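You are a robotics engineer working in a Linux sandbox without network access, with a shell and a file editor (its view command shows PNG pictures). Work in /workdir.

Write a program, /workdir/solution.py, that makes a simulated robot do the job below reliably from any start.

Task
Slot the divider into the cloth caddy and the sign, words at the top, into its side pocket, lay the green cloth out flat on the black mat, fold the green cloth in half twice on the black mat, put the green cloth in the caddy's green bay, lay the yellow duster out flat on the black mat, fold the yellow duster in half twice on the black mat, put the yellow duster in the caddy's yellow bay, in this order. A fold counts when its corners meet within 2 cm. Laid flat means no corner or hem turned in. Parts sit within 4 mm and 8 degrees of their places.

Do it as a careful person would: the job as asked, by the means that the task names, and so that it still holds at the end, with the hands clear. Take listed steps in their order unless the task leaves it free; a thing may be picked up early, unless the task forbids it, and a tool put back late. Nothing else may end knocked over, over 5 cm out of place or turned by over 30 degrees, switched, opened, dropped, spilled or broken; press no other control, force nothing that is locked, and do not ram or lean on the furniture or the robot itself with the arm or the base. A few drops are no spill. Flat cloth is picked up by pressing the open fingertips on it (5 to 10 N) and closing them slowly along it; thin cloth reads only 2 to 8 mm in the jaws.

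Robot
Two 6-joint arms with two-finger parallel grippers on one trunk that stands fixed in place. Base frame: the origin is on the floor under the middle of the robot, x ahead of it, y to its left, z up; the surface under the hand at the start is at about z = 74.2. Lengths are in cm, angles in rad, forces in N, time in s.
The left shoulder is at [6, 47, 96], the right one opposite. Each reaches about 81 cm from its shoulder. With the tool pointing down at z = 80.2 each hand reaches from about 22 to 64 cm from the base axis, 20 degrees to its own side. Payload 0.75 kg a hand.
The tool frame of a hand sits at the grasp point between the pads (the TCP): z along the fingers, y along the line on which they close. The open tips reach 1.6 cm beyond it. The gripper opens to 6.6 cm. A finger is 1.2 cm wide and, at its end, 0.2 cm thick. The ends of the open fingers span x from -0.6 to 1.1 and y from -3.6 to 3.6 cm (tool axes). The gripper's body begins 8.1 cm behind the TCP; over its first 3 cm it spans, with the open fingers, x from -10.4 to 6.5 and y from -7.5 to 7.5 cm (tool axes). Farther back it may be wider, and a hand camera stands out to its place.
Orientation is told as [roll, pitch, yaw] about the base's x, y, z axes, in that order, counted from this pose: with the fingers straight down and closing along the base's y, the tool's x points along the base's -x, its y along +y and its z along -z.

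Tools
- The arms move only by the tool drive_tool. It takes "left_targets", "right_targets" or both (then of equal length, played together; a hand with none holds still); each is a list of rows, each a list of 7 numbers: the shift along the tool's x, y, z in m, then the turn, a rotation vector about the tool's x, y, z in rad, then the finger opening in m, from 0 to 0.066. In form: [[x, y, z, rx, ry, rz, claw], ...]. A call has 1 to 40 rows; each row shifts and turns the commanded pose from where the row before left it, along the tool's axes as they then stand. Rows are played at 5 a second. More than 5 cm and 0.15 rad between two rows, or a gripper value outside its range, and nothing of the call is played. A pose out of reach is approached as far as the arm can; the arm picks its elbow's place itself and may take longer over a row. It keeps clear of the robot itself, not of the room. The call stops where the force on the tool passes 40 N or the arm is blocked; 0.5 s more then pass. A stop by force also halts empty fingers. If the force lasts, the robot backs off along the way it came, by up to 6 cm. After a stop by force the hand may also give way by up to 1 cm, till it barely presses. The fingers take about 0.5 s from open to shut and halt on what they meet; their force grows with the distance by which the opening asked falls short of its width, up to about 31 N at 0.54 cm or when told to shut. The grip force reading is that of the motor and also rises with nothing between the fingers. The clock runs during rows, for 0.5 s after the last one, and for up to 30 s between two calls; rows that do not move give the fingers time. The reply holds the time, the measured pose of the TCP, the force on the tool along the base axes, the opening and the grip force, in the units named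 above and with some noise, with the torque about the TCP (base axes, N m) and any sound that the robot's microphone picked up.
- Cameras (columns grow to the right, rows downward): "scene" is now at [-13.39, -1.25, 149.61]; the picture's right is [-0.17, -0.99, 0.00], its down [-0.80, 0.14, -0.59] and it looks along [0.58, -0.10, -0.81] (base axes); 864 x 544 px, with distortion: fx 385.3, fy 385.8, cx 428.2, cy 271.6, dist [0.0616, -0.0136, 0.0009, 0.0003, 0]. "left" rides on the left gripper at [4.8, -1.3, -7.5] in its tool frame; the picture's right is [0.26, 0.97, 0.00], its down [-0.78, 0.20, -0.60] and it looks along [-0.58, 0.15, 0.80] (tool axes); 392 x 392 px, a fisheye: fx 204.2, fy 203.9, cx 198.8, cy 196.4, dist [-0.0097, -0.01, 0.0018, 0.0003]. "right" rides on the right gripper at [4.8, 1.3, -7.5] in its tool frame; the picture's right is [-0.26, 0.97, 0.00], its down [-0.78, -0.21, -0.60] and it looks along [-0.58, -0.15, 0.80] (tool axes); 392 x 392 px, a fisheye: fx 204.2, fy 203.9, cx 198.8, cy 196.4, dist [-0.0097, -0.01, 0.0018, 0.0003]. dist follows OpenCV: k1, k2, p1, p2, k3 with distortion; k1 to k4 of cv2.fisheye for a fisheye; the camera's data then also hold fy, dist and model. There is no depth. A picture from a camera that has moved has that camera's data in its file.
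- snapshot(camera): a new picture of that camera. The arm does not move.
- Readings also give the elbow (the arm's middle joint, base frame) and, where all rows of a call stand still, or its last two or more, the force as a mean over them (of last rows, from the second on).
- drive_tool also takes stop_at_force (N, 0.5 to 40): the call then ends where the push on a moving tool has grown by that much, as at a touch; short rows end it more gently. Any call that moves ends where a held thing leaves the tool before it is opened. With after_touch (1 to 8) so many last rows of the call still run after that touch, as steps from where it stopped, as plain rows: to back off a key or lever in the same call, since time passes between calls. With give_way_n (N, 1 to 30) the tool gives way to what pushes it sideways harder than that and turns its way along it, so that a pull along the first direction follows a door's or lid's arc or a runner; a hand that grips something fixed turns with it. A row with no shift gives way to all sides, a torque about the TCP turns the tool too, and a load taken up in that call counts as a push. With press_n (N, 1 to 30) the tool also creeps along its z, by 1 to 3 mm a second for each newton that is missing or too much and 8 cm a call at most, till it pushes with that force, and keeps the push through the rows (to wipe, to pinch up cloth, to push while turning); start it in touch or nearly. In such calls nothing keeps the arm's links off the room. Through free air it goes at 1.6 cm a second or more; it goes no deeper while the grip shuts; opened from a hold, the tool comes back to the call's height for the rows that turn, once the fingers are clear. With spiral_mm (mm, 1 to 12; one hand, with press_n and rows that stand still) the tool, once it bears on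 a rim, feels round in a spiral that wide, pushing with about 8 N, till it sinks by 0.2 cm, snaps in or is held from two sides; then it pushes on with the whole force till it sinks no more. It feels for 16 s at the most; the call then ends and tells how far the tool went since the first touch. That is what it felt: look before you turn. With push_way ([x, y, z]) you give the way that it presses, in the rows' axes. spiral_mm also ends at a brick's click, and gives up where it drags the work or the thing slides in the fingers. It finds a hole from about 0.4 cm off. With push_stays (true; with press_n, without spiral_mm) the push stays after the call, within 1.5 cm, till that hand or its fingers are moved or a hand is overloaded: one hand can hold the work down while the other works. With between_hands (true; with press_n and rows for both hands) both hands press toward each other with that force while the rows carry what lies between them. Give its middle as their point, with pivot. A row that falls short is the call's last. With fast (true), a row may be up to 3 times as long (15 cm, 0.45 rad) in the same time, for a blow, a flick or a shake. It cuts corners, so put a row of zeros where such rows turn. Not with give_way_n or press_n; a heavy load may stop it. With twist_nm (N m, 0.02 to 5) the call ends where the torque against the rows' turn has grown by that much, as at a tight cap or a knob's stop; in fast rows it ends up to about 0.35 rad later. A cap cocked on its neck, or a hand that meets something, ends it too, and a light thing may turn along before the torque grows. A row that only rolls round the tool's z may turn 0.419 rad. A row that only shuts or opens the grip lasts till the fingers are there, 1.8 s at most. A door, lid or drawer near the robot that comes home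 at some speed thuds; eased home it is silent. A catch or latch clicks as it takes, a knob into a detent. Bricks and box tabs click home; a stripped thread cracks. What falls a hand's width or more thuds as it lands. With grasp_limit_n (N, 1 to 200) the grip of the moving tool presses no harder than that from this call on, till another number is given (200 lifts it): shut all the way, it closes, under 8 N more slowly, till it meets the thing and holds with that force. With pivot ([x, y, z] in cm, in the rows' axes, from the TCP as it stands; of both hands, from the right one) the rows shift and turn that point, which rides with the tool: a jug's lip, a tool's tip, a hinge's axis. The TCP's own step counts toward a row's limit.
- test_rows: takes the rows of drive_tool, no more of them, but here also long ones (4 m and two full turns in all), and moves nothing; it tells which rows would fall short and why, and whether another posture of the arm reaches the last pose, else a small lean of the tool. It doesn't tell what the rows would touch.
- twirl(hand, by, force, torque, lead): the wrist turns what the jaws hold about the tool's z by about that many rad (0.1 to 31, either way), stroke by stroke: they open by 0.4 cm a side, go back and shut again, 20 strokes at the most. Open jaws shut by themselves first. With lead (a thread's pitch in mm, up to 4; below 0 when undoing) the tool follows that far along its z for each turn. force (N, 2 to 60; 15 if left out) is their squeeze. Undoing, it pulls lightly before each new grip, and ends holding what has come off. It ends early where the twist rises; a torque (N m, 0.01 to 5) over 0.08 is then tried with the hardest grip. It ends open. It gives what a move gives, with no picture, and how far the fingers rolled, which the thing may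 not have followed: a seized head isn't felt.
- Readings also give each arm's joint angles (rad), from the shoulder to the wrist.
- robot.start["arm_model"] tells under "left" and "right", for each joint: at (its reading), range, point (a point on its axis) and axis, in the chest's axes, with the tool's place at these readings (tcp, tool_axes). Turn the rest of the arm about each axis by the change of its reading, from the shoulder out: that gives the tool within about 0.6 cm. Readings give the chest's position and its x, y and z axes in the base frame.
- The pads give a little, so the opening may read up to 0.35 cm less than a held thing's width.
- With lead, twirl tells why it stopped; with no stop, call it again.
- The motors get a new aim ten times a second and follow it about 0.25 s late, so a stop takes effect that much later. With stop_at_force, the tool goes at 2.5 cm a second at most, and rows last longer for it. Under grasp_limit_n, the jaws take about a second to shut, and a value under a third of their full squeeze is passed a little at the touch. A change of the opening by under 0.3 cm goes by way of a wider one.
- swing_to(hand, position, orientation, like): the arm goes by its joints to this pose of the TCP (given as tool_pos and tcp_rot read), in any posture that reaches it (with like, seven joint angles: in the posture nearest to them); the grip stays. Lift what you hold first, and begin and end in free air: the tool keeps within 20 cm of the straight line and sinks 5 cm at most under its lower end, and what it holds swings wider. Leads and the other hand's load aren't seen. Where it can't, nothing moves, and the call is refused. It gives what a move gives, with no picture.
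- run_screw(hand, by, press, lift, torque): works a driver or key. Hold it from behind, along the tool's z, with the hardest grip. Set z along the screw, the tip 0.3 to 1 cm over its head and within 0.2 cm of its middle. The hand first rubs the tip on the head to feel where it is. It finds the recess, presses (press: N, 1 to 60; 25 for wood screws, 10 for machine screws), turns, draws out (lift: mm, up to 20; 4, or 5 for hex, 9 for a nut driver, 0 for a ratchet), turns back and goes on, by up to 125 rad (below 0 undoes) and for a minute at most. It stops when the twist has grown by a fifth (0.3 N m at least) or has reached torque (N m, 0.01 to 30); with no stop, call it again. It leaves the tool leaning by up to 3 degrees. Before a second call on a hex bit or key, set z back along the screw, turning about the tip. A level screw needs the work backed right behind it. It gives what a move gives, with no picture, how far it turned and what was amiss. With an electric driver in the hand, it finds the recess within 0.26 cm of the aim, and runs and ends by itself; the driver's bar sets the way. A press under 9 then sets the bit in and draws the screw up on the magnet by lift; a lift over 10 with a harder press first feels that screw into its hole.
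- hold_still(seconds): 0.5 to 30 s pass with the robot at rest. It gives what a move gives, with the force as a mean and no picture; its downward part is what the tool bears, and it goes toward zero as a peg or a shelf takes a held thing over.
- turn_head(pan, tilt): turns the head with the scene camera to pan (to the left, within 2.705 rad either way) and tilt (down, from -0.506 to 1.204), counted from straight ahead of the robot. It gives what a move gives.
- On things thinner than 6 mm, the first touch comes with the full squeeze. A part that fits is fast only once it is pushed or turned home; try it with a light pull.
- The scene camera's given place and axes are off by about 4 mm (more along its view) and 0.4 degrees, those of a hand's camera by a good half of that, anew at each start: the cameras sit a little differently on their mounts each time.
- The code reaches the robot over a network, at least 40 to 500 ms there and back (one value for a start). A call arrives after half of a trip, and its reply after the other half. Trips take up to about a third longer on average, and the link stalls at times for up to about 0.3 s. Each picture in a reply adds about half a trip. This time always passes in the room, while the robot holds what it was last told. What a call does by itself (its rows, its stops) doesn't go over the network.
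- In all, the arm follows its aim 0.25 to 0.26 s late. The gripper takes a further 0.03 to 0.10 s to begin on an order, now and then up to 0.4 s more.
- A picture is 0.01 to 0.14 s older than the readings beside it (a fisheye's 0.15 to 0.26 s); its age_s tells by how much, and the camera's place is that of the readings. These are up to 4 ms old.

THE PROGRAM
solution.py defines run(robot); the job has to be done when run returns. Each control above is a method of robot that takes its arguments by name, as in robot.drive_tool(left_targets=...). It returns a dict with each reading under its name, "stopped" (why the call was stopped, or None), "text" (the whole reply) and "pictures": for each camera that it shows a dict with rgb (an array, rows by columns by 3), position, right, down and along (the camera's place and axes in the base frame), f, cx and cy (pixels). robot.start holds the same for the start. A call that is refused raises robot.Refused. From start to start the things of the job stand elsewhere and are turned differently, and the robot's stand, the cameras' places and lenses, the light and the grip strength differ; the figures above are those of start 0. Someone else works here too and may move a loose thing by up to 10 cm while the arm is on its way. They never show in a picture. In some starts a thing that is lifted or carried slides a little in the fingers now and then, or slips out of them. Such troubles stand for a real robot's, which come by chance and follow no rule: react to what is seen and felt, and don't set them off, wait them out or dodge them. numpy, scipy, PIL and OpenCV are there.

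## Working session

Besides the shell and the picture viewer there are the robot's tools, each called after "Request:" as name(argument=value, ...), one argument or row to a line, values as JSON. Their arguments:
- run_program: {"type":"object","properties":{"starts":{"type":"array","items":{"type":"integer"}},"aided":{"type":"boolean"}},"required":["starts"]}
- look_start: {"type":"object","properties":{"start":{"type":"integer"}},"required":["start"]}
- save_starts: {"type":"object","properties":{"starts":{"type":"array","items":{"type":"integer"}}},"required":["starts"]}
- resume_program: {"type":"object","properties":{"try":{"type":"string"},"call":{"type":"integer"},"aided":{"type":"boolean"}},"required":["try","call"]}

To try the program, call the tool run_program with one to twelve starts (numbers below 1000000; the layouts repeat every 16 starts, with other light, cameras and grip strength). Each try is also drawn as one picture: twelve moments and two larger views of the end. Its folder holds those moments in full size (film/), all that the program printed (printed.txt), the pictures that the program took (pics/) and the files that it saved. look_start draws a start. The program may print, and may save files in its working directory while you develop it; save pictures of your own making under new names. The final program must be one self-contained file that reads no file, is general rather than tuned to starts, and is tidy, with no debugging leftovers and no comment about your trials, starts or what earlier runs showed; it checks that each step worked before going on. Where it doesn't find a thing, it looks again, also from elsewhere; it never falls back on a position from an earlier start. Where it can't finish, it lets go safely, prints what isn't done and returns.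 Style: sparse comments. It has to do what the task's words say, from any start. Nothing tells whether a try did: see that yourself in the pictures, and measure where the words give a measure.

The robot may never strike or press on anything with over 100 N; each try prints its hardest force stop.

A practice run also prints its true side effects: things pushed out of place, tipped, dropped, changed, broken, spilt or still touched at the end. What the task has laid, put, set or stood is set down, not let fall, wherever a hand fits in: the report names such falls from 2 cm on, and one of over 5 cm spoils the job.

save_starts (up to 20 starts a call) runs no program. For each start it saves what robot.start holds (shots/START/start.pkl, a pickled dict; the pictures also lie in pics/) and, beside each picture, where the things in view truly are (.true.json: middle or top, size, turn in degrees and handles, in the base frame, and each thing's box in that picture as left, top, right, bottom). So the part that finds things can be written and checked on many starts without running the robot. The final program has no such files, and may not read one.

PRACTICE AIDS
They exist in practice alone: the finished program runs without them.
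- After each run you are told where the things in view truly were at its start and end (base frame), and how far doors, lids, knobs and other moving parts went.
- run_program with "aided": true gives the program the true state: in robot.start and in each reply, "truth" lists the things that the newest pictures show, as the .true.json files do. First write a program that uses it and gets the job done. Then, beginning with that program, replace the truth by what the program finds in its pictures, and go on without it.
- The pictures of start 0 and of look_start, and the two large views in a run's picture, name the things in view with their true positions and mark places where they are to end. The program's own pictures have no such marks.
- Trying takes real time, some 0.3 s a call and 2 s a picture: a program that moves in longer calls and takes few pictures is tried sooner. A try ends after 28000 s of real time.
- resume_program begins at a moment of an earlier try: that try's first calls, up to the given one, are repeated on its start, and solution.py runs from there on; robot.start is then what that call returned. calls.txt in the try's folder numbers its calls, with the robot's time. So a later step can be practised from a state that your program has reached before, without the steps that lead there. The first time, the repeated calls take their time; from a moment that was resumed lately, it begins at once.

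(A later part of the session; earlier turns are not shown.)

```bash
cd /workdir; cat src/d_world.py; cat dev/p_o.py; cat dev/q.sh dev/r.sh b.sh; ls runs | tail -30
```

```text
MAT_SIZE = (39.0, 37.0)
TRAY_SIZE = (37.64, 18.64, 4.0)
TRAY_FLOOR = 0.2
BAY_SIZE = 17.4
BAY_OFFSET = {GREEN: -9.6, YELLOW: 9.62}
LABEL_SIZE = (3.96, 10.97)
POCKET, POCKET_SIZE = np.array([0, -10.31, 1.4]), (5.76, 2.0, 2.8)
FINGER = ((1.9, -0.9, 0.9, 0.5), (-2.5, -1.3, 1.5, 2.6), (-3.5, -1.5, 2.3, 4.5), (-6, -2.2, 2.3, 5), (-9, -2.5, 2.0, 5))


class Trouble(Exception):
    pass


def blobs(mask, least):
    """Connected regions of at least so many pixels, largest first."""
    count, labels, stats, _ = cv2.connectedComponentsWithStats(mask.astype(np.uint8), connectivity=4)
    order = 1 + np.argsort(-stats[1:, cv2.CC_STAT_AREA])
    return [labels == k for k in order[:12] if stats[k, cv2.CC_STAT_AREA] >= least]


def disc(radius):
    return cv2.getStructuringElement(cv2.MORPH_ELLIPSE, (2 * int(radius) + 1,) * 2)


def morph(mask, operation, radius):
    return cv2.morphologyEx(mask.astype(np.uint8), operation, disc(radius)) > 0


def finger_mask(view, tool, width):
    mask = np.zeros(view.rgb.shape[:2], np.uint8)
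    for side in (-1, 1):
        rings = np.array([[[x, side * (width / 2 + y), z] for x, y in ((x0, -0.15), (x1, -0.15), (x1, y1), (x0, y1))]
                          for z, x0, x1, y1 in FINGER])
        for a, b in zip(rings, rings[1:]):
            for t in np.arange(4) / 4:
                corners = np.vstack([a + (b - a) * t, a + (b - a) * (t + 0.25)])
                cv2.fillConvexPoly(mask, cv2.convexHull(view.project(tool @ corners).astype(np.int32)), 1)
    rows, columns = np.indices(mask.shape)
    return (mask > 0) | (np.hypot(columns - view.centre[0], rows - view.centre[1]) > view.focal[0]) | (
        rows > view.centre[1] + 0.75 * view.focal[1])


class Plan:
    """A top-down grid over the table."""

    def __init__(self, low, high, step):
        self.low, self.step = np.array(low, float), step
        self.xy = np.stack(np.meshgrid(*(np.arange(a, b, step) for a, b in zip(low, high)), indexing="ij"), -1)

    def classes(self, view, z):
        pixels = view.project(at(self.xy, z)).astype(np.float32)
        return cv2.remap(view.classes, pixels, None, cv2.INTER_NEAREST, borderMode=cv2.BORDER_CONSTANT)

    def cell(self, xy):
        return (np.asarray(xy)[..., :2] - self.low) / self.step

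    def value(self, grid, xy, outside=0.0):
        return sample(grid.astype(np.float32), self.cell(xy)[..., ::-1], outside)

    def fill(self, polygon):
        mask = np.zeros(self.xy.shape[:2], np.uint8)
        cv2.fillPoly(mask, [np.round(self.cell(polygon)[:, ::-1] * 8).astype(np.int32)], 1, shift=3)
        return mask > 0

    def distance(self, mask):
        return cv2.distanceTransform((~mask).astype(np.uint8), cv2.DIST_L2, 5) * self.step


def rectangle(pose, size, margin=0.0):
    return (pose @ at(np.array([[-1, -1], [1, -1], [1, 1], [-1, 1]]) * (np.array(size[:2]) / 2 + margin), 0.0))[:, :2]


def box_distance(points, pose, size):
    beyond = np.abs(pose.inverse() @ points) - np.asarray(size) / 2
    return float((np.linalg.norm(np.maximum(beyond, 0), axis=-1) + np.minimum(beyond.max(-1), 0)).min())


def planar(pose, x):
    return pose.twisted(np.r_[x[0], x[1], 0, 0, 0, x[2]])


def mat_edges():
    return Edges.rectangle(np.zeros(3), MAT_SIZE, DARK, TABLE, 0.7)


def caddy_edges(eye):
    labels = [Edges.rectangle([x, 0, 0.26], LABEL_SIZE, colour, WHITE, 0.5) for colour, x in BAY_OFFSET.items()]
    return Edges(Edges.silhouette(np.array([0, 0, 1.82]), TRAY_SIZE, eye, WHITE, TABLE | DARK, 0.6, foot=0.05),
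                 Edges.silhouette(POCKET, POCKET_SIZE, eye, WHITE, TABLE, 0.4, foot=0.05), *labels)


class World:
    """Cameras and the things that stay: table, mat and caddy."""

    def __init__(self, rig):
        self.rig, self.robot = rig, rig.robot
        self.plan = Plan((12, -85), (92, 85), 0.25)
        self.balance = {}
        self.head_error = np.zeros(6)
        self.mat = self.caddy = self.table = self.edge = self.gaze = None
        self.fitted = []

    def view(self, camera):
        view = View(self.robot.snapshot(camera=camera)["pictures"][camera])
        colour = table_colour(view.rgb)
        self.balance[camera] = self.balance.get(camera, TABLE_COLOUR) if colour is None else colour
        view.balance = self.balance[camera]
        view.classes = classify(view.rgb, view.balance)
        return view

    def overview(self):
        view = self.view("scene")
        view.pos, view.axes = view.pos + self.head_error[:3], turn(self.head_error[3:]) @ view.axes
        return view

    def landmarks(self, eye):
        parts = [(mat_edges(), self.mat), (caddy_edges(self.caddy.inverse() @ eye), self.caddy)]
        parts += [(plate.edges(self.caddy @ plate.seat, eye, 0.6), self.caddy @ plate.seat) for plate in self.fitted[:1]]
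        return Edges(*(edges.moved(pose.pos, pose.axes) for edges, pose in parts))

    def caddy_gap(self, points):
        """Clearance of points from the caddy's walls and its pocket."""
        x, y, z = TRAY_SIZE
        walls = [((0, k * (y / 2 - 0.3)), (x, 0.6, z)) for k in (-1, 1)] + [((k * (x / 2 - 0.3), 0), (0.6, y, z)) for k in (-1, 1)]
        gaps = [box_distance(points, self.caddy @ level(xy, 1.8, 0.0), size) for xy, size in walls]
        return min(gaps + [box_distance(points, self.caddy @ Pose(POCKET), POCKET_SIZE)])

    def bay(self, colour):
        return self.caddy @ Pose([BAY_OFFSET[colour], 0, TRAY_FLOOR])

    def on_mat(self, outline, margin=0.0):
        return (np.abs(self.mat.inverse() @ at(outline.points, SURFACE))[:, :2] < np.array(MAT_SIZE) / 2 + margin).all()

    def glance(self, pan, tilt):
        self.rig.note(self.robot.turn_head(pan=self.gaze[0] + pan, tilt=min(self.gaze[1] + tilt, 1.2)))

    def survey(self):
        for self.gaze in ((0.0, 0.9), (0.0, 1.05), (0.3, 0.85), (-0.3, 0.85)):
            self.glance(0.0, 0.0)
            if self.find_fixtures(self.view("scene")):
                return
        raise Trouble("the mat and the caddy were not found")

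    def find_fixtures(self, view):
        plan = self.plan
        classes = plan.classes(view, SURFACE)
        blue = blobs(morph(classes == TABLE, cv2.MORPH_OPEN, 2), 1500)
        if not blue:
            return False
        top = cv2.boxPoints(cv2.minAreaRect(plan.xy[np.any(blue, 0)].astype(np.float32)))
        self.table = plan.fill(top)
        self.edge = plan.xy[self.table & (np.abs(plan.xy[..., 1]) < 15), 0].min()
        dark = blobs(morph(morph(self.table & (classes == DARK), cv2.MORPH_CLOSE, 2), cv2.MORPH_OPEN, 4), 9000)
        caddy = self.spot_caddy(view)
        if not dark or caddy is None:
            return False
        centre, _, degrees = cv2.minAreaRect(plan.xy[dark[0]].astype(np.float32))
        mat = level(centre, SURFACE, caddy.yaw + wrap(np.radians(degrees) - caddy.yaw, np.pi / 2))
        x, fitted, _ = fit_edges(view, lambda x: mat_edges(), lambda x: lambda p: view.project(planar(mat, x) @ p),
                                 np.zeros(3), [1, 1, 0.05], (8, 4, 2))
        mat, own = planar(mat, x), (mat_edges(), caddy_edges(caddy.inverse() @ view.pos))

        def projector(x):
            # the caddy's points are told from the mat's by their height
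            return lambda p: view.project(np.where(p[:, 2:] < -50, planar(mat, x[6:9]) @ (p + 100 * UP), planar(caddy, x[9:]) @ p),
                                          view.pos + x[:3], turn(x[3:6]) @ view.axes)

        both = Edges(own[0].moved(-100 * UP, np.eye(3)), own[1])
        x, fitted, _ = fit_edges(view, lambda x: both, projector, np.zeros(12),
                                 np.r_[[0.8] * 3, [0.012] * 3, [3, 3, 0.1] * 2], (4, 3, 2, 2))
        self.head_error, self.mat, self.caddy = x[:6], planar(mat, x[6:9]), planar(caddy, x[9:])
        return fitted > 0.5 * len(both.points)

    def spot_caddy(self, view):
        plan = self.plan
        white = blobs(morph(self.table & (plan.classes(view, SURFACE + 2) == WHITE), cv2.MORPH_OPEN, 1), 3000)
        classes = plan.classes(view, SURFACE + TRAY_FLOOR)
        for region in white:
            inside = plan.fill(cv2.convexHull(plan.xy[region].astype(np.float32))[:, 0])
            labels = [blobs(inside & (classes == colour), 200) for colour in (GREEN, YELLOW)]
            if all(labels):
                green, yellow = (plan.xy[found[0]].mean(0) for found in labels)
                return level((green + yellow) / 2, SURFACE, angle_of(yellow - green))
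        return None

    def track_caddy(self, view):
        """Follows the caddy in an overview, in case it was moved."""
        edges = caddy_edges(self.caddy.inverse() @ view.pos)
        best = None
        for guess in (self.caddy, self.spot_caddy(view)):
            if guess is not None:
                x, fitted, _ = fit_edges(view, lambda x: edges, lambda x: lambda p: view.project(planar(guess, x) @ p),
                                         np.zeros(3), [2, 2, 0.1], (8, 4, 2, 2))
                if best is None or fitted > best[0] + 10:
                    best = fitted, planar(guess, x)
        change = self.caddy.twist_to(best[1])
        if best[0] > 70 and (norm(change[:3]) > 0.25 or abs(change[5]) > 0.012):
            self.caddy = best[1]

    def close_up(self, arm, rough=False, learn=True):
        """A picture from a hand, placed by the mat and the caddy where they show."""
        view = self.view(arm.name)
        view.unmasked = view.classes.copy()
        view.classes[finger_mask(view, arm.read, arm.width)] = 0
        mount = arm.read.inverse() @ Pose(view.pos, view.axes)
        basis = arm.error_basis(arm.read)
        expected = basis @ arm.offsets

        def camera(x):
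            return arm.read.twisted(x) @ mount

        def projector(x):
            lens = camera(x)
            return lambda p: view.project(p, lens.pos, lens.axes)

        edges = self.landmarks(camera(expected).pos)
        spread, reaches = ([1.5] * 3 + [0.12] * 3, (32, 20, 12, 6, 3, 2, 2)) if rough else ([1.0] * 3 + [0.04] * 3, (9, 5, 3, 2, 2))
        x, view.fitted, covariance = fit_edges(view, lambda x: edges, projector, expected, spread, reaches)
        view.surprise = x - expected
        plausible = rough or (norm(view.surprise[:3]) < 1.0 and norm(view.surprise[3:]) < 0.05)
        if view.fitted < (90 if rough else 40) or not plausible:
            x, view.fitted = expected, 0
        elif learn and view.fitted >= 90:
            arm.learn(x, covariance / 12)
        lens = camera(x)
        view.pos, view.axes = lens.pos, lens.axes
        view.tool = arm.pose.twisted(x - basis @ arm.offsets)
        return view

    def calibrate(self):
        rig, mat = self.rig, self.mat.pos
        for arm in rig.arms:
            inward = -arm.side * np.pi / 2
            stations = [(mat[0] - 12, 12, 21, 0.6, 0.15), (mat[0] - 12, 13, 14, 1.0, 0.0), (mat[0] + 4, 19, 15, 0.9, 0.3),
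                        (mat[0] - 9, 6, 15, 0.55, 0.4), (mat[0] - 10, 16, 16, 0.15, 0.0)]
            seen = 0
            for x, aside, height, facing, lean in stations:
                pose = Pose([x, mat[1] + arm.side * aside, SURFACE + height], hand_axes(facing * inward, lean), OPEN)
                while not arm.reaches(pose, slack=0.5):
                    pose = pose.shifted(unit(at(arm.shoulder - pose.pos, 0.0)))
                rig.move({arm: pose}, rest=1)
                seen += self.close_up(arm, rough=seen < 3).fitted > 0
            rig.park(arm)
            if seen < 2:
                raise Trouble(f"the {arm.name} hand's camera did not find the mat")
X.b=2.7; X.g=4.0; X.c0=0.0; X.force=10; X.inset=7; X.c1=0.3; X.anchor=1; X.over=0.5; X.drag=4; X.apex=9; X.z=1.5; X.lean=0.1
def zs(f,tag):
    f.world.overview(); f.world.last=None; c=my_corners(f.world,f.colour); a=f.rig.right
    P('M  ',tag,ROBOT[0].n,'w',a.width,np.round(c[f.order]-[0,0,74.2],1).tolist(),'tip',np.round(a.pose.tip-[0,0,74.2],1).tolist()); return c[f.order]
def shot(f,arm,tag):
    v=f.world.view(arm.name); c=v.project(arm.read.tip).astype(int); save('s_'+tag,cv2.resize(v.rgb[c[1]-150:c[1]+130,c[0]-140:c[0]+140][::-1,::-1],(320,320),interpolation=cv2.INTER_CUBIC))
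def head(f,tag):
    v=f.world.overview(); f.world.last=None; c=v.project(np.array([38,-6,76.])).astype(int); save('s_'+tag,cv2.resize(v.rgb[c[1]-100:c[1]+70,c[0]-85:c[0]+85],(320,320),interpolation=cv2.INTER_CUBIC))
def fold_o(self,outline):
    hands,rig=self.hands,self.rig; t=self.thickness; arm=rig.right
    c=my_corners(self.world,self.colour); k=np.argsort(-c[:,1]); self.order=sorted(k[:2],key=lambda i:c[i,2])+sorted(k[2:],key=lambda i:-c[i,2])
    corners=self.box(outline); inward=unit(corners[2]-corners[3]); inward*=np.sign(inward[1]); along=-left_of(inward)
    rim=outline.rim(corners[3 if corners[3][1]<corners[2][1] else 2]+X.inset*along,inward)
    tip=at(rim+(X.b-X.g/2)*inward,SURFACE)
    pose=next(hands.fitting(arm,tip,angle_of(along),X.g,X.c0))[1]; p=Pinch(arm,pose,rim,9,along)
    c0=zs(self,'start')
    hands.reach_for([p],outline,self.colour,True); shot(self,arm,'touch')
    hands.grasped([p],hands.rub([arm],np.r_[np.linspace(X.g,0,int(2*X.g)+2),0,0],X.force,{arm:at(-inward,0.0)*X.anchor/2})); shot(self,arm,'nip'); zs(self,'nip')
    yaw=angle_of(along); here=arm.goal.tip[:2]
    def P_(xy,z,cant,lean=X.lean): return arm.reaching(at(xy,SURFACE+z),yaw,lean,cant,0.0)
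    hands.carry({arm:[P_(here,5,0.2),P_(here-inward*(X.drag+0.5),6,0.3)]},8,rest=1); head(self,'drag'); c=zs(self,'drag')
    here=arm.goal.tip[:2]; end=c[:2,:2].mean(0)+X.inset*along-inward*(X.b-X.over)
    way=end-here
    hands.carry({arm:[P_(here+s*way,z*X.apex,cant) for s,z,cant in ((0.2,0.85,0.2),(0.45,1,0),(0.7,0.9,-X.c1))]},12,rest=1); head(self,'top'); zs(self,'top')
    hands.carry({arm:[P_(here+0.9*way,0.55*X.apex,-X.c1),P_(end,X.z+3*t+0.5,-X.c1),P_(end,X.z+3*t,-X.c1)]},10,rest=1); rig.settle(arm); shot(self,arm,'over'); head(self,'over'); zs(self,'over')
    hands.held.clear(); g=arm.goal; y=g.axes[:,1]*np.sign(g.axes[:2,1]@inward)
    o=g.opened(3.0).shifted(at(inward,0.0)*1.0); rig.move({arm:o},8,grip_speed=5); shot(self,arm,'open'); zs(self,'open')
    rig.move({arm:o.shifted(-5*g.axes[:,2],4.5)},8); shot(self,arm,'up'); zs(self,'up')
@guarded
def run(robot):
    variant(); f=restore(); TOP[0]=f; h=f.hands; colour=f.colour
    o=h.look(colour,0.15+f.thickness); measure(f,'f1',o)
    fold_o(f,o)
    o=h.look(colour,0.15+2*f.thickness); measure(f,'f2',o); head(f,'end')
cd /workdir; date; for r in $(ls runs | tail -$1); do echo == $r; grep '^M \|Error\|^   !\|pinched\|Mishap' runs/$r/log.txt | sed 's/  */ /g'| cut -c1-200; grep -sh 'hang2\|hang3' runs/$r/rec.jsonl | cut -c1-230; done; python dev/m.py $(ls runs | tail -$1 | paste -sd,) "${2:-d*peek*.png}" ${3:-4} ${4:-1.2}
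cd /workdir; N=${1:-$(ls runs | tail -1 | cut -c1-3)}
for r in runs/${N}_*; do echo "== ${r#runs/} seat-tries $(grep -c SEAT $r/log.txt) looks $(grep -c ^LOOK $r/log.txt) alerts $(grep -c '^   !' $r/log.txt)"; grep "^M \|Error\|Trouble:" $r/log.txt | sed 's/^M //; s/  */ /g; s/\[ /[/g; s/ \]/]/g' | cut -c1-170; done
#!/bin/bash
cd /workdir; cat src/[a-y]_*.py dev/dbg.py dev/$1.py > solution.py; python -m py_compile solution.py && python dev/lint.py solution.py && echo BUILT $(date)
043_start68
044_start68
045_start68
046_start68
047_start68
048_start68
049_start60
050_start74
050_start75
050_start76
050_start77
050_start78
050_start79
050_start80
050_start81
050_start82
050_start83
050_start84
050_start85
051_start68
052_start60
053_start68
054_start68
055_start60
056_start68
057_start60
058_start68
059_start60
060_start68
061_start60
```

View /workdir/start0/pics/000_scene.png

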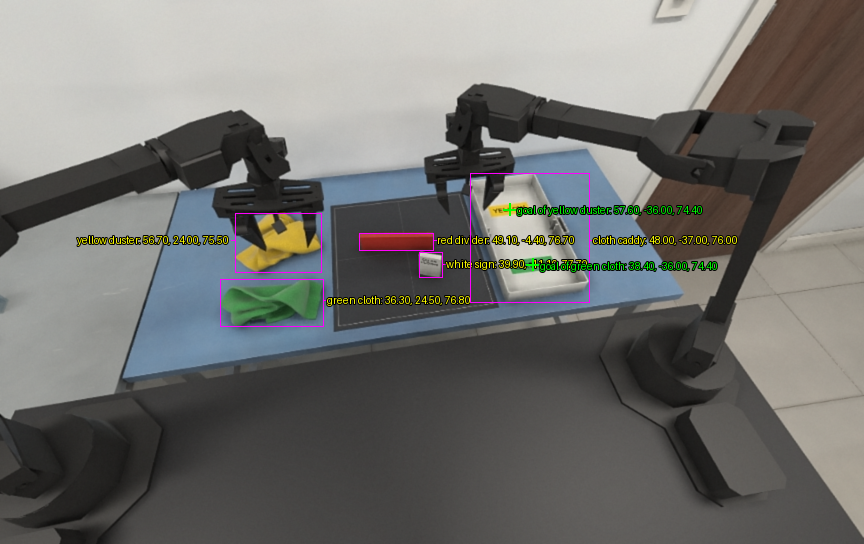

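```bash
cd /workdir; cat dev/f2.py; python dev/f2.py 000; bash dev/r.sh 050 | grep -v short | cut -c1-150 | grep '==\| f2 \|stow\|f1' | head -90
```

```text
import json,glob,sys,numpy as np
np.set_printoptions(precision=1,suppress=True,linewidth=200,sign=' ')
for f in sorted(glob.glob('runs/*/rec.jsonl')):
    if f[5:8]<sys.argv[1]: continue
    R=[json.loads(l) for l in open(f)]
    v=[l.strip() for l in open(f.replace('rec.jsonl','log.txt')) if 'VARIANT' in l]
    f1=None
    for r in R:
        if r['c'] is None: continue
        c=np.array(r['c'])
        if r['tag']=='f1': f1=c; w=None
        if r['tag']=='nip2': w=r['w']
        if r['tag']=='f2' and f1 is not None and w:
            k=np.argsort(-f1[:,1]); L=sorted(k[:2],key=lambda i:f1[i,2]); Rr=sorted(k[2:],key=lambda i:f1[i,2])
            A,B=(L,Rr) if c[L,2].mean()<c[Rr,2].mean() else (Rr,L)
            o=[A[1],A[0],B[0],B[1]]; d=c[o]-c[o].mean(0)
            s=(d[0,0]+d[3,0]-d[1,0]-d[2,0])/2; dl=(d[0,0]+d[1,0]-d[2,0]-d[3,0])/2; sk=(d[2,1]+d[3,1]-d[0,1]-d[1,1])/2; lat=(d[0,1]+d[3,1]-d[1,1]-d[2,1])/2
            print(f[5:16],r['colour'],'w',w,'s %.1f d %.1f skew %.1f lat %.1f'%(s,dl,sk,lat),'XY %.1f'%max(np.linalg.norm((a-b)[:2]) for a in c for b in c),'mean %.1f'%np.linalg.norm(d[:,:2],axis=1).max(),'z',c[o,2]-74.2,v[0][22:] if v else '')
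034_start50 g w [4.51, 0.83] s -1.6 d -0.6 skew 2.2 lat -2.2 XY 4.9 mean 3.2 z [ 0.5  0.3  0.8  1.3] 
034_start51 g w [4.5, 0.4] s 7.8 d 0.1 skew 5.2 lat -3.2 XY 11.8 mean 8.1 z [ 2.1  0.1  0.4  2.9] 
034_start51 g w [4.5, 0.86] s 1.1 d 0.4 skew -0.6 lat -1.6 XY 2.4 mean 1.4 z [ 0.4  0.8  1.6  1.7] 
034_start51 g w [4.54, 0.42] s -0.1 d -11.4 skew -4.4 lat -10.4 XY 22.6 mean 14.1 z [ 0.9 -0.4  0.3  0.3] 
034_start53 g w [4.49, 0.46] s -9.1 d 3.6 skew 11.7 lat -9.6 XY 26.0 mean 17.2 z [ 0.3  0.4  0.6  1.3] 
034_start53 g w [4.47, 0.84] s 0.9 d 0.4 skew -0.9 lat -1.5 XY 2.5 mean 1.6 z [ 0.5  0.9  1.4  2.7] 
034_start54 g w [4.47, 0.84] s -1.1 d 0.4 skew 1.8 lat -1.6 XY 3.5 mean 2.1 z [ 0.3  0.3  0.3  1.1] 
034_start54 y w [4.5, 0.24] s -8.6 d -0.5 skew 8.5 lat 0.3 XY 16.6 mean 9.6 z [ 0.1  0.1  0.4  1.1] 
034_start55 g w [4.45, 0.75] s 1.4 d 1.3 skew 0.9 lat -1.0 XY 3.4 mean 1.9 z [ 0.3  0.6  1.   1.6] 
034_start55 g w [4.49, 0.85] s 1.8 d -1.7 skew 1.7 lat -2.0 XY 4.4 mean 2.6 z [ 0.5  0.3  0.6  0.3] 
034_start55 g w [4.49, 0.85] s 1.0 d 0.3 skew -1.0 lat -1.5 XY 2.6 mean 1.7 z [ 0.3  0.8  1.3  2. ] 
034_start55 y w [4.49, 0.2] s 6.1 d 2.1 skew 4.9 lat -9.0 XY 16.1 mean 10.7 z [ 0.3  0.6  0.   1.6] 
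034_start55 y w [4.49, 0.2] s -0.2 d 9.2 skew 4.9 lat -7.5 XY 20.1 mean 11.9 z [ 0.1  0.2 -0.1  0.5] 
034_start56 g w [4.5, 0.36] s -9.4 d -0.8 skew 8.8 lat -0.2 XY 15.7 mean 9.9 z [ 0.7  0.3  0.3  2.7] 
034_start57 g w [4.47, 0.81] s 0.9 d 0.6 skew -1.7 lat -1.0 XY 2.8 mean 1.8 z [ 0.3  0.3  1.4  1.3] 
034_start57 g w [4.49, 0.84] s 0.7 d 0.4 skew -1.0 lat -1.0 XY 2.3 mean 1.6 z [ 0.3  0.8  1.1  2.2] 
034_start58 g w [4.52, 0.82] s -1.5 d 0.5 skew 1.4 lat -1.6 XY 3.1 mean 1.8 z [ 0.3  0.3  0.4  1.6] 
034_start59 g w [4.5, 0.84] s 1.1 d 1.1 skew 1.0 lat -1.3 XY 3.1 mean 1.9 z [ 0.3  1.1  1.4  2.5] 
034_start60 g w [4.52, 0.76] s -2.0 d 1.3 skew 1.1 lat -1.4 XY 3.3 mean 1.9 z [ 0.3  0.3  0.3  1.1] 
034_start60 y w [4.51, 0.2] s -9.2 d 0.5 skew -7.6 lat 0.9 XY 12.7 mean 8.1 z [ 0.3  0.1  0.1  0.9] 
034_start61 g w [4.51, 0.86] s 0.9 d 0.4 skew -1.1 lat -1.2 XY 2.3 mean 1.4 z [ 0.3  0.7  1.4  2. ] 
034_start61 g w [4.49, 0.86] s 1.1 d 0.1 skew -1.2 lat -1.5 XY 3.0 mean 1.8 z [ 0.3  0.6  1.1  2.1] 
034_start61 y w [4.49, 0.22] s -1.3 d 8.6 skew 5.8 lat -9.9 XY 21.1 mean 13.6 z [ 0.1  0.1  1.5  0.8] 
034_start61 y w [4.51, 0.22] s -0.9 d 7.8 skew 7.8 lat -8.5 XY 20.5 mean 12.7 z [ 0.1  0.1  0.9  0.6] 
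036_start62 g w [0.53, 0.73] s 7.6 d 0.9 skew 0.1 lat 12.1 XY 14.7 mean 7.6 z [ 0.3 -0.1  0.7  0.8] 
036_start64 g w [0.61, 0.7] s 5.6 d -0.3 skew 0.6 lat 4.8 XY 8.3 mean 4.5 z [ 0.7  0.1  0.6  0.3] 
036_start68 g w [0.75, 0.8] s 6.2 d 0.4 skew 0.0 lat 6.0 XY 8.9 mean 4.6 z [ 0.3  0.1  0.4  0.6] 
039_start68 g w [0.9, 0.8] s 1.6 d 1.4 skew -1.3 lat 1.3 XY 3.9 mean 2.0 z [ 0.3  0.9  1.   1.5] 200 opening=5.5 force=24
040_start68 g w [0.93, 0.95] s 1.4 d 0.9 skew -0.9 lat 0.8 XY 2.9 mean 1.5 z [ 0.3  0.8  1.2  1.7] 200 opening=4.5 force=24 twice=1
045_start68 g w [0.85, 0.9] s 1.3 d -1.1 skew 0.9 lat 0.8 XY 2.9 mean 1.7 z [ 0.3  1.2  1.4  1.8] 200 slack=-0.5 opening=5.5 bias=0.7
047_start68 g w [0.82, 0.9] s 0.8 d -1.8 skew 0.2 lat 0.6 XY 2.7 mean 1.6 z [ 0.3  1.3  1.5  1.8] 200 slack=-0.5 opening=6.4 bias=0.7 inset=1.2
048_start68 g w [0.8, 0.85] s 1.2 d 1.0 skew -0.4 lat 0.8 XY 2.4 mean 1.6 z [ 0.3  0.7  1.3  1.7] 200 slack=-0.5
050_start74 g w [0.6, 0.86] s 1.2 d 0.6 skew -1.6 lat 1.1 XY 3.3 mean 1.8 z [ 0.6  1.1  1.3  3.2] 
050_start74 g w [0.6, 0.86] s 1.2 d 0.6 skew -1.6 lat 1.1 XY 3.3 mean 1.8 z [ 0.6  1.1  1.3  3.2] 
050_start74 g w [0.6, 0.86] s 1.2 d 0.6 skew -1.6 lat 1.1 XY 3.3 mean 1.8 z [ 0.6  1.1  1.3  3.2] 
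050_start76 g w [0.78, 0.86] s 1.2 d -0.5 skew 0.4 lat 0.7 XY 2.2 mean 1.4 z [ 0.3  0.8  1.9  1.6] 
050_start77 y w [0.37, 0.31] s 1.5 d -0.5 skew -1.7 lat -1.1 XY 3.4 mean 1.9 z [ 0.9  0.5  0.9  0.6] 
050_start77 y w [0.37, 0.31] s 1.5 d -0.5 skew -1.7 lat -1.1 XY 3.4 mean 1.9 z [ 0.9  0.5  0.9  0.6] 
050_start77 y w [0.37, 0.31] s 1.5 d -0.5 skew -1.7 lat -1.1 XY 3.4 mean 1.9 z [ 0.9  0.5  0.9  0.6] 
050_start77 y w [0.37, 0.31] s 1.5 d -0.5 skew -1.7 lat -1.1 XY 3.4 mean 1.9 z [ 0.9  0.5  0.9  0.6] 
050_start78 g w [0.7, 0.94] s 2.0 d -0.6 skew -0.8 lat 2.4 XY 4.6 mean 2.5 z [ 0.8  1.1  1.4  1.1] 
050_start80 g w [0.67, 0.8] s 1.4 d -1.4 skew 0.4 lat 1.7 XY 3.5 mean 2.2 z [ 0.3  1.3  1.7  2.3] 
050_start82 g w [0.84, 0.91] s 0.9 d -0.3 skew 1.4 lat -1.1 XY 2.6 mean 1.4 z [ 0.3  1.2  1.5  2.5] 
050_start83 y w [0.31, 0.16] s 0.2 d -1.2 skew -0.1 lat 0.3 XY 1.4 mean 0.8 z [ 0.3  1.6  1.   2. ] 
050_start83 y w [0.31, 0.16] s 0.2 d -1.2 skew -0.1 lat 0.3 XY 1.4 mean 0.8 z [ 0.3  1.6  1.   2. ] 
050_start83 y w [0.31, 0.16] s 0.2 d -1.2 skew -0.1 lat 0.3 XY 1.4 mean 0.8 z [ 0.3  1.6  1.   2. ] 
050_start83 y w [0.31, 0.16] s 0.2 d -1.2 skew -0.1 lat 0.3 XY 1.4 mean 0.8 z [ 0.3  1.6  1.   2. ] 
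== 050_start74 seat-tries 2 looks 12 alerts 0
g f1 200 t376 WORST 1.7 [-0.6 -0.4 1.1] [-0.1 -0.2 1.7] box [15.2 28.3] at [-16.2 2.2]
g f2 220 t418 XY 3.3 3d 3.4 [-1.7 -1.2 0.5] [-1.8 -2.8 0.7] [-1. -1.7 2.6] box [15.9 16.] at [-16. 7.9]
g f2 227 t431 XY 3.3 3d 3.4 [-1.7 -1.2 0.5] [-1.8 -2.8 0.7] [-1. -1.7 2.6] box [15.8 16.] at [-16. 7.9]
g f2 234 t443 XY 3.3 3d 3.4 [-1.7 -1.2 0.5] [-1.8 -2.8 0.7] [-1. -1.7 2.6] box [15.8 16.] at [-16. 7.9]
g stow 251 t475 XY 2.2 3d 3.0 [-0.6 1.5 0.9] [-2.1 0.6 0.9] [-1.4 0.3 2.6] box [14.4 15.2] at [3.1 6.7]
g stow 253 t478 XY 2.2 3d 3.0 [-0.6 1.5 0.9] [-2.1 0.6 0.9] [-1.4 0.3 2.6] box None at [3.1 6.7]
== 050_start75 seat-tries 2 looks 14 alerts 0
== 050_start76 seat-tries 2 looks 12 alerts 2
g f1 235 t421 WORST 1.2 [0.9 0.6 0.6] [-0.9 0.6 0.1] box [14.9 28.6] at [-16.7 2.2]
g f2 259 t465 XY 2.2 3d 2.2 [-0.8 0.1 0.5] [0.9 1.2 1.3] [-0.7 -0.3 1.6] box [15. 15.3] at [-16.1 7.8]
g stow 277 t498 XY 2.8 3d 2.8 [0.2 0.4 0.9] [0.9 -1.1 1.5] [-1.2 0.8 1.7] box [15. 15.6] at [2.5 7.4]
g stow 279 t502 XY 2.8 3d 2.8 [0.2 0.4 0.9] [0.9 -1.1 1.5] [-1.2 0.8 1.7] box None at [2.5 7.4]
== 050_start77 seat-tries 2 looks 14 alerts 0
y f1 171 t312 WORST 0.8 [0.2 0.3 0.3] [0.6 0.3 0.5] box [14.4 28.1] at [-16.2 0.6]
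y f2 196 t369 XY 3.4 3d 3.4 [2. -2.8 0.1] [0.2 -2.2 0.4] [1.3 -1.6 0.4] box [14.8 15.5] at [-15.5 -5.]
y f2 201 t377 XY 3.4 3d 3.4 [2. -2.8 0.1] [0.2 -2.2 0.4] [1.3 -1.6 0.4] box [14.8 15.5] at [-15.5 -5.]
y f2 206 t385 XY 3.4 3d 3.4 [2. -2.8 0.1] [0.2 -2.2 0.4] [1.3 -1.6 0.4] box [14.8 15.5] at [-15.5 -5.]
y f2 211 t392 XY 3.4 3d 3.4 [2. -2.8 0.1] [0.2 -2.2 0.4] [1.3 -1.6 0.4] box [14.8 15.5] at [-15.5 -5.]
== 050_start78 seat-tries 2 looks 14 alerts 5
g f1 212 t381 WORST 0.6 [-0.2 0. 0.6] [-0.2 0.1 0.5] box [15.1 28.2] at [-17.1 1.5]
g f2 237 t433 XY 4.6 3d 4.6 [1.4 0.6 0.3] [-1.2 -1. 0.3] [-1.4 -3.1 0.6] box [15.6 15.8] at [-17.3 6.8]
g stow 256 t467 XY 4.9 3d 5.1 [-3.2 2.9 0.3] [-3. 2.8 0.9] [-3.7 3.2 1.3] box [14.6 15.9] at [3.1 7.]
== 050_start79 seat-tries 2 looks 14 alerts 2
== 050_start80 seat-tries 2 looks 14 alerts 3
g f1 186 t296 WORST 1.1 [-0.8 -0.1 0.8] [-0.5 0.1 0.6] box [14.9 28.3] at [-16.8 2.]
g f2 208 t342 XY 3.5 3d 3.6 [-2.2 -2.1 1.] [0.1 -1.3 1.4] [0.6 0. 2.] box [14.6 16.8] at [-16.7 7.]
g stow 226 t373 XY 2.7 3d 4.2 [-1.3 -0.9 2.1] [0. -1.2 2.3] [-2.4 0. 3.4] box [13.4 14.9] at [-0.3 8.2]
== 050_start81 seat-tries 2 looks 14 alerts 2
== 050_start82 seat-tries 2 looks 14 alerts 1
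g f1 181 t387 WORST 1.2 [-0.4 -0.3 1.1] [-0.4 -0.3 0.8] box [14.6 28.2] at [-17.1 0.6]
g f2 204 t437 XY 2.6 3d 2.8 [-1.4 1.2 0.9] [-0.6 2.5 1.2] [-0.2 1.4 2.2] box [15.8 16.1] at [-17. -4.6]
g stow 223 t477 XY 3.1 3d 3.2 [-1. 1.2 0.9] [-1. -0.9 1.1] [-0.4 -1.8 1.8] box [15. 16.5] at [-8.3 3.5]
== 050_start83 seat-tries 2 looks 14 alerts 1
y f1 243 t448 WORST 1.6 [0.7 0.6 1.3] [-0.2 0.5 0.5] box [14.2 28.2] at [-16.2 1.7]
y f2 266 t497 XY 1.4 3d 2.0 [1. -0.4 0.7] [-0.4 -0.3 1.3] [1. -0.1 1.7] box [14.2 15.1] at [-15.5 -3.8]
y f2 271 t504 XY 1.4 3d 2.0 [1. -0.4 0.7] [-0.4 -0.3 1.3] [1. -0.1 1.7] box [14.2 15.] at [-15.5 -3.8]
y f2 276 t511 XY 1.4 3d 2.0 [1. -0.4 0.7] [-0.4 -0.3 1.3] [1. -0.1 1.7] box [14.2 15.1] at [-15.5 -3.8]
y f2 281 t518 XY 1.4 3d 2.0 [1. -0.4 0.7] [-0.4 -0.3 1.3] [1. -0.1 1.7] box [14.2 15.1] at [-15.5 -3.8]
== 050_start84 seat-tries 2 looks 14 alerts 9
g f1 173 t317 WORST 1.2 [-0.2 0.2 1.2] [-0.3 0.5 0.5] box [14.8 28.3] at [-16.7 2.4]
g f2 201 t368 XY 25.0 3d 25.1 [-1.1 24.9 0.] [-0.3 0.5 0.5] [-1.3 25. 1.2] box [14.8 25.3] at [-16.8 2.1]
== 050_start85 seat-tries 2 looks 14 alerts 2
```

```bash
cd /workdir; ls dev dev/old dev/old/*; grep -n "def fold_again" -A32 dev/old/src_0024/i_fold.py; cat dev/p_s.py | head -60; cat dev/m.py
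```

```text
dev/old/a_geom.py
dev/old/b_edges.py
dev/old/c_arm.py
dev/old/d_world.py
dev/old/e_plates.py
dev/old/f_outline.py
dev/old/g_hands.py
dev/old/g_hands2.py
dev/old/h_spread.py
dev/old/h_spread2.py
dev/old/i_fold.py
dev/old/i_fold2.py

dev:
calib.pkl
dbg.py
e.py
ed.py
f2.py
lint.py
looks.py
m.py
mock.py
old
p_c.py
p_calib.py
p_contact.py
p_e.py
p_h.py
p_look.py
p_o.py
p_plates.py
p_play.py
p_r.py
p_s.py
p_x.py
q.sh
queue.txt
r.sh
resume.txt
s.sh
t1.py
t10.py
t11.py
t12.py
t2.py
t3.py
t4.py
t5.py
t6.py
t7.py
t8.py
t9.py
t_bar.py
t_bar2.py
t_bar3.py
t_c.py
t_edge.py
t_f.py
t_f2.py
t_k.py
t_m.py
t_q.py
t_s.py
t_s2.py
util.py
x.py
x2.py
x3.py
x4.py

dev/old:
a_geom.py
b_edges.py
c_arm.py
d_world.py
e_plates.py
f_outline.py
g_hands.py
g_hands2.py
h_spread.py
h_spread2.py
i_fold.py
i_fold2.py
src_0024
src_0110

dev/old/src_0024:
a_geom.py
b_edges.py
c_arm.py
d_world.py
e_plates.py
f_outline.py
g_hands.py
h_spread.py
i_fold.py

dev/old/src_0110:
a_geom.py
b_edges.py
c_arm.py
d_world.py
e_plates.py
f_outline.py
g_hands.py
h_spread.py
i_fold.py
75:    def fold_again(self, outline):
76-        hands, length = self.hands, self.side / 2 - 1.5
77-        near, far = pinches = self.cross_pinches(outline)
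78-        hands.hover({near.arm: near.pose.shifted(at(-2.9 * near.along, HOVER)), far.arm: far.pose.raised(HOVER)})
79-        hands.reach_for(pinches, outline, self.colour, 0.1)
80-        stopped = hands.nip(pinches, X.force, X.rows)
81-        P('M   nip2', X.force, X.rows, [p.arm.width for p in pinches], near.arm.name, [np.round(p.pose.axes[0, 2], 2) for p in pinches], stopped)
82-        hands.grasped(pinches, stopped)
83-        DBG_note(self, 'nip2')
84-        start = level((near.pose.tip + far.pose.tip) / 2, near.pose.tip[2], angle_of(near.along))
85-        holds, yaw = {p.arm: start.inverse() @ p.pose for p in pinches}, -near.arm.side * np.pi / 2
86-
87-        def carried(frames):
88-            return {arm: [(frame @ hold).opened(0.0) for frame in frames] for arm, hold in holds.items()}
89-
90-        way = hands.over_edge(length, self.spreader.near + length + 1.0, 1.3 + 2 * self.thickness)
91-        for cant, y in product((0.45, 0.35, 0.25, 0.15, 0.0), (-4, -2, 0, 2, 4)):
92-            frames = [Pose([x, y, z], turn([0, share * (cant if x > 35 else 0.45), 0]) @ turn(UP * yaw)) for x, z, share in way]
93-            if all(arm.reaches(*path[-2:], slack=0.3) and hands.room(arm, path[-1]) > 1 for arm, path in carried(frames).items()):
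94-                break
95-        P('   bar', cant, y)
96-        lifted = start.raised(length + 3 - self.thickness)
97-        turning = [level(start.pos + share ** 2 * (frames[0].pos - start.pos), lifted.pos[2], start.yaw + share * (yaw - start.yaw))
98-                   for share in (0.2, 0.4, 0.6, 0.8)]
99-        hands.carry(carried([lifted, *turning, frames[0]]), 12, rest=3)
100-        DBG_note(self, 'hang2')
101-        hands.carry(carried(frames[1:]), 10, rest=1)
102-        DBG_note(self, 'laid2')
103-        self.release(self.rig.arms)
104-        self.spine = heading(0.0)
105-
106-    def take_spine(self, outline, arm, bite=2.0, opening=3.6):
107-        """One fingertip comes down on the spine while the other slides in under it."""
X.b=3.2; X.g=4.5; X.c0=0.12; X.force=14; X.inset=1.5; X.c1=0.08; X.f1=8; X.anchor=0; X.over=1.0; X.xf=31.5; X.vis=0
def zs(f,tag):
    f.world.overview(); f.world.last=None; c=my_corners(f.world,f.colour)
    P('M  ',tag,ROBOT[0].n,'w',[a.width for a in f.rig.arms],np.round(c-[0,0,74.2],1).tolist(),'tips',[np.round(a.pose.tip-[0,0,74.2],1).tolist() for a in f.rig.arms]); return c
def shot(f,arm,tag):
    v=f.world.view(arm.name); c=v.project(arm.read.tip).astype(int); save(tag,cv2.resize(v.rgb[c[1]-90:c[1]+70,c[0]-80:c[0]+80][::-1,::-1],(320,320),interpolation=cv2.INTER_CUBIC))
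def end_pinches(self,outline):
    hands,corners=self.hands,self.box(outline); found=[]
    for arm,(a,b) in zip(self.rig.arms,(corners[[3,0]],corners[[2,1]])):
        along=unit(left_of(corners[3]-corners[2])); along*=np.sign(along[0]); outward=-arm.side*left_of(along)
        line=a-outward*(X.b-X.g/2); depth=np.median(outline.between_rims(a-5*outward,along),0)
        opts=[]
        for hand,x,leans in ((arm,X.inset,(0.55,0.6)),(self.rig.other(arm),depth[1]-2.3,(-0.24,-0.3))):
            tip=at(line+x*along,SURFACE+self.thickness*(1+(X.b>X.g)))
            opts.append([Pinch(hand,pose,tip[:2],16,along,cost) for cost,pose in hands.fitting(hand,tip,angle_of(along),X.g,arm.side*X.c0,leans)])
        pair=hands.together(*opts,2.7)
        P('M   options',[len(o) for o in opts],bool(pair),line)
        if pair: found.append((pair,a,outward))
    return found[0]
def fold_s(self,outline):
    hands,rig=self.hands,self.rig; t=self.thickness; length=self.side-X.b
    pinches,corner,outward=end_pinches(self,outline); near,far=pinches; arms=[p.arm for p in pinches]
    hands.hover({near.arm: near.pose.shifted(at(-2.9 * near.along, HOVER)), far.arm: far.pose.raised(HOVER)})
    c0=zs(self,'start'); held=np.argsort([norm(q[:2]-corner) for q in c0])
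    hands.reach_for(pinches,outline,self.colour,True); shot(self,near.arm,'touch')
    inner=near.arm.pose.tip[:2]-outward*X.g/2; rel=c0[held[:2],:2].mean(0)-inner; P('M   true bite',rel@outward,'inset',-rel@near.along)
    way={a:at(outward,0.0)*X.anchor/2 for a in arms}
    hands.grasped(pinches,hands.rub(arms,np.r_[np.linspace(X.g,0,int(2*X.g)+2),0,0],X.force,way)); shot(self,near.arm,'nip'); zs(self,'nip')
    start = level((near.pose.tip + far.pose.tip) / 2, near.pose.tip[2], angle_of(near.along))
    holds = {p.arm: start.inverse() @ tips_at(p.pose.tip,turn(at(near.along,0.0)*-near.arm.side*X.c0)@p.pose.axes) for p in pinches}
    yaw=-near.arm.side*np.pi/2
    def carried(frames): return {arm:[(frame@hold).opened(0.0) for frame in frames] for arm,hold in holds.items()}
    def frame(x,y,z,cant,dyaw=0.0): return Pose([x,y,SURFACE+z],turn(UP*dyaw)@turn([0,cant,0])@turn(UP*yaw))
    edge=self.world.edge; far_x=X.xf+0.75*length
    for y,cant in product((0,1,2,3,5),(0.3,0.2,0.1,0.0,-0.1)):
        y=-y*near.arm.side
        fr=[frame(edge-3.5,y,length+3,0.2),frame(edge-3.5,y,0.5*length,0.4),frame(edge+5,y,9,0.45),frame(far_x-8,y,10,0.3),frame(far_x,y,10,cant)]
        if all(a.reaches(*p[-2:],slack=0.3) for a,p in carried(fr).items()): break
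    P('M   bar',cant,y,[[round(a.slack(q),1) for q in p] for a,p in carried(fr).items()])
    way=fr[0].pos-start.pos
    turning=[level(start.pos+s*way,start.pos[2]+z*way[2],start.yaw+k*(yaw-start.yaw)) for s,z,k in ((0.03,0.25,0.0),(0.12,0.5,0.15),(0.25,0.75,0.35),(0.45,0.95,0.55),(0.7,1,0.8))]
    hands.carry(carried([*turning,fr[0]]),14,rest=3); DBG_note(self,'hang2'); zs(self,'hang')
    hands.carry(carried(fr[1:]),12,rest=1)
    hands.carry(carried([frame(X.xf+15,y,11,0.0)]),10,rest=1); DBG_note(self,'half'); c=zs(self,'half')
    target=c[held[2:],:2].mean(0)
    dyaw=0.0; span=norm(near.pose.tip-far.pose.tip)
    end=target+[rel@outward+0.1,near.arm.side*(rel@near.along-span/2)]
    z=4*t
    fr=[frame(end[0]+dx,end[1],zz,cant) for dx,zz,cant in ((7,9,-0.05),(3,5.5,-0.08),(0.5,z+2,-0.05),(0,z+1.0,X.c1))]
    hands.carry(carried(fr),10,rest=1); rig.settle(*arms,within=0.12,rounds=3,weights=(1,1,0.4)); shot(self,near.arm,'over'); zs(self,'over')
    hands.carry(carried([frame(end[0],end[1],z-0.4,X.c1)]),4); hands.held.clear()
    gs=np.r_[0,0,np.linspace(0,X.b+X.over,9),X.b+X.over]
    if X.f1: hands.rub(arms,np.minimum(gs,OPEN),X.f1,{a:np.array([-0.5,0,0.5*X.c1]) for a in arms})
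    else: rig.move({a:a.goal.shifted(np.array([-0.5,0,0.5*X.c1])*gs[-1],gs[-1]) for a in arms},10,grip_speed=4)
    shot(self,near.arm,'open'); zs(self,'open')
    hands.insist({a:a.goal.raised(5.0) for a in arms},8); shot(self,near.arm,'up'); zs(self,'up')
    self.spine=heading(0.0)
@guarded
def run(robot):
    variant(); f=restore(); TOP[0]=f; h=f.hands; colour=f.colour
exec(open('/workdir/dev/util.py').read())
# usage: m.py run pattern [cols] [scale] [first] [last]
run,pat=sys.argv[1],sys.argv[2]
cols=int(sys.argv[3]) if len(sys.argv)>3 else 4; scale=float(sys.argv[4]) if len(sys.argv)>4 else 1
fs=sorted(sum([glob.glob(f'/workdir/runs/{r}/{p}') for r in run.split(',') for p in pat.split(',')],[]))
if len(sys.argv)>5: fs=fs[int(sys.argv[5]):int(sys.argv[6]) if len(sys.argv)>6 else None]
ims=[]
for f in fs:
    im=cv2.imread(f)[:,:,::-1]
    if im.shape[1]==864: im=im[20:412,200:592]
    ims.append(im)
montage(ims,cols,'/workdir/v/a.png',scale,[(f.split('/')[3][9:]+' ' if ',' in run or '*' in run else '')+os.path.basename(f)[:-4] for f in fs]); print(len(fs))
```

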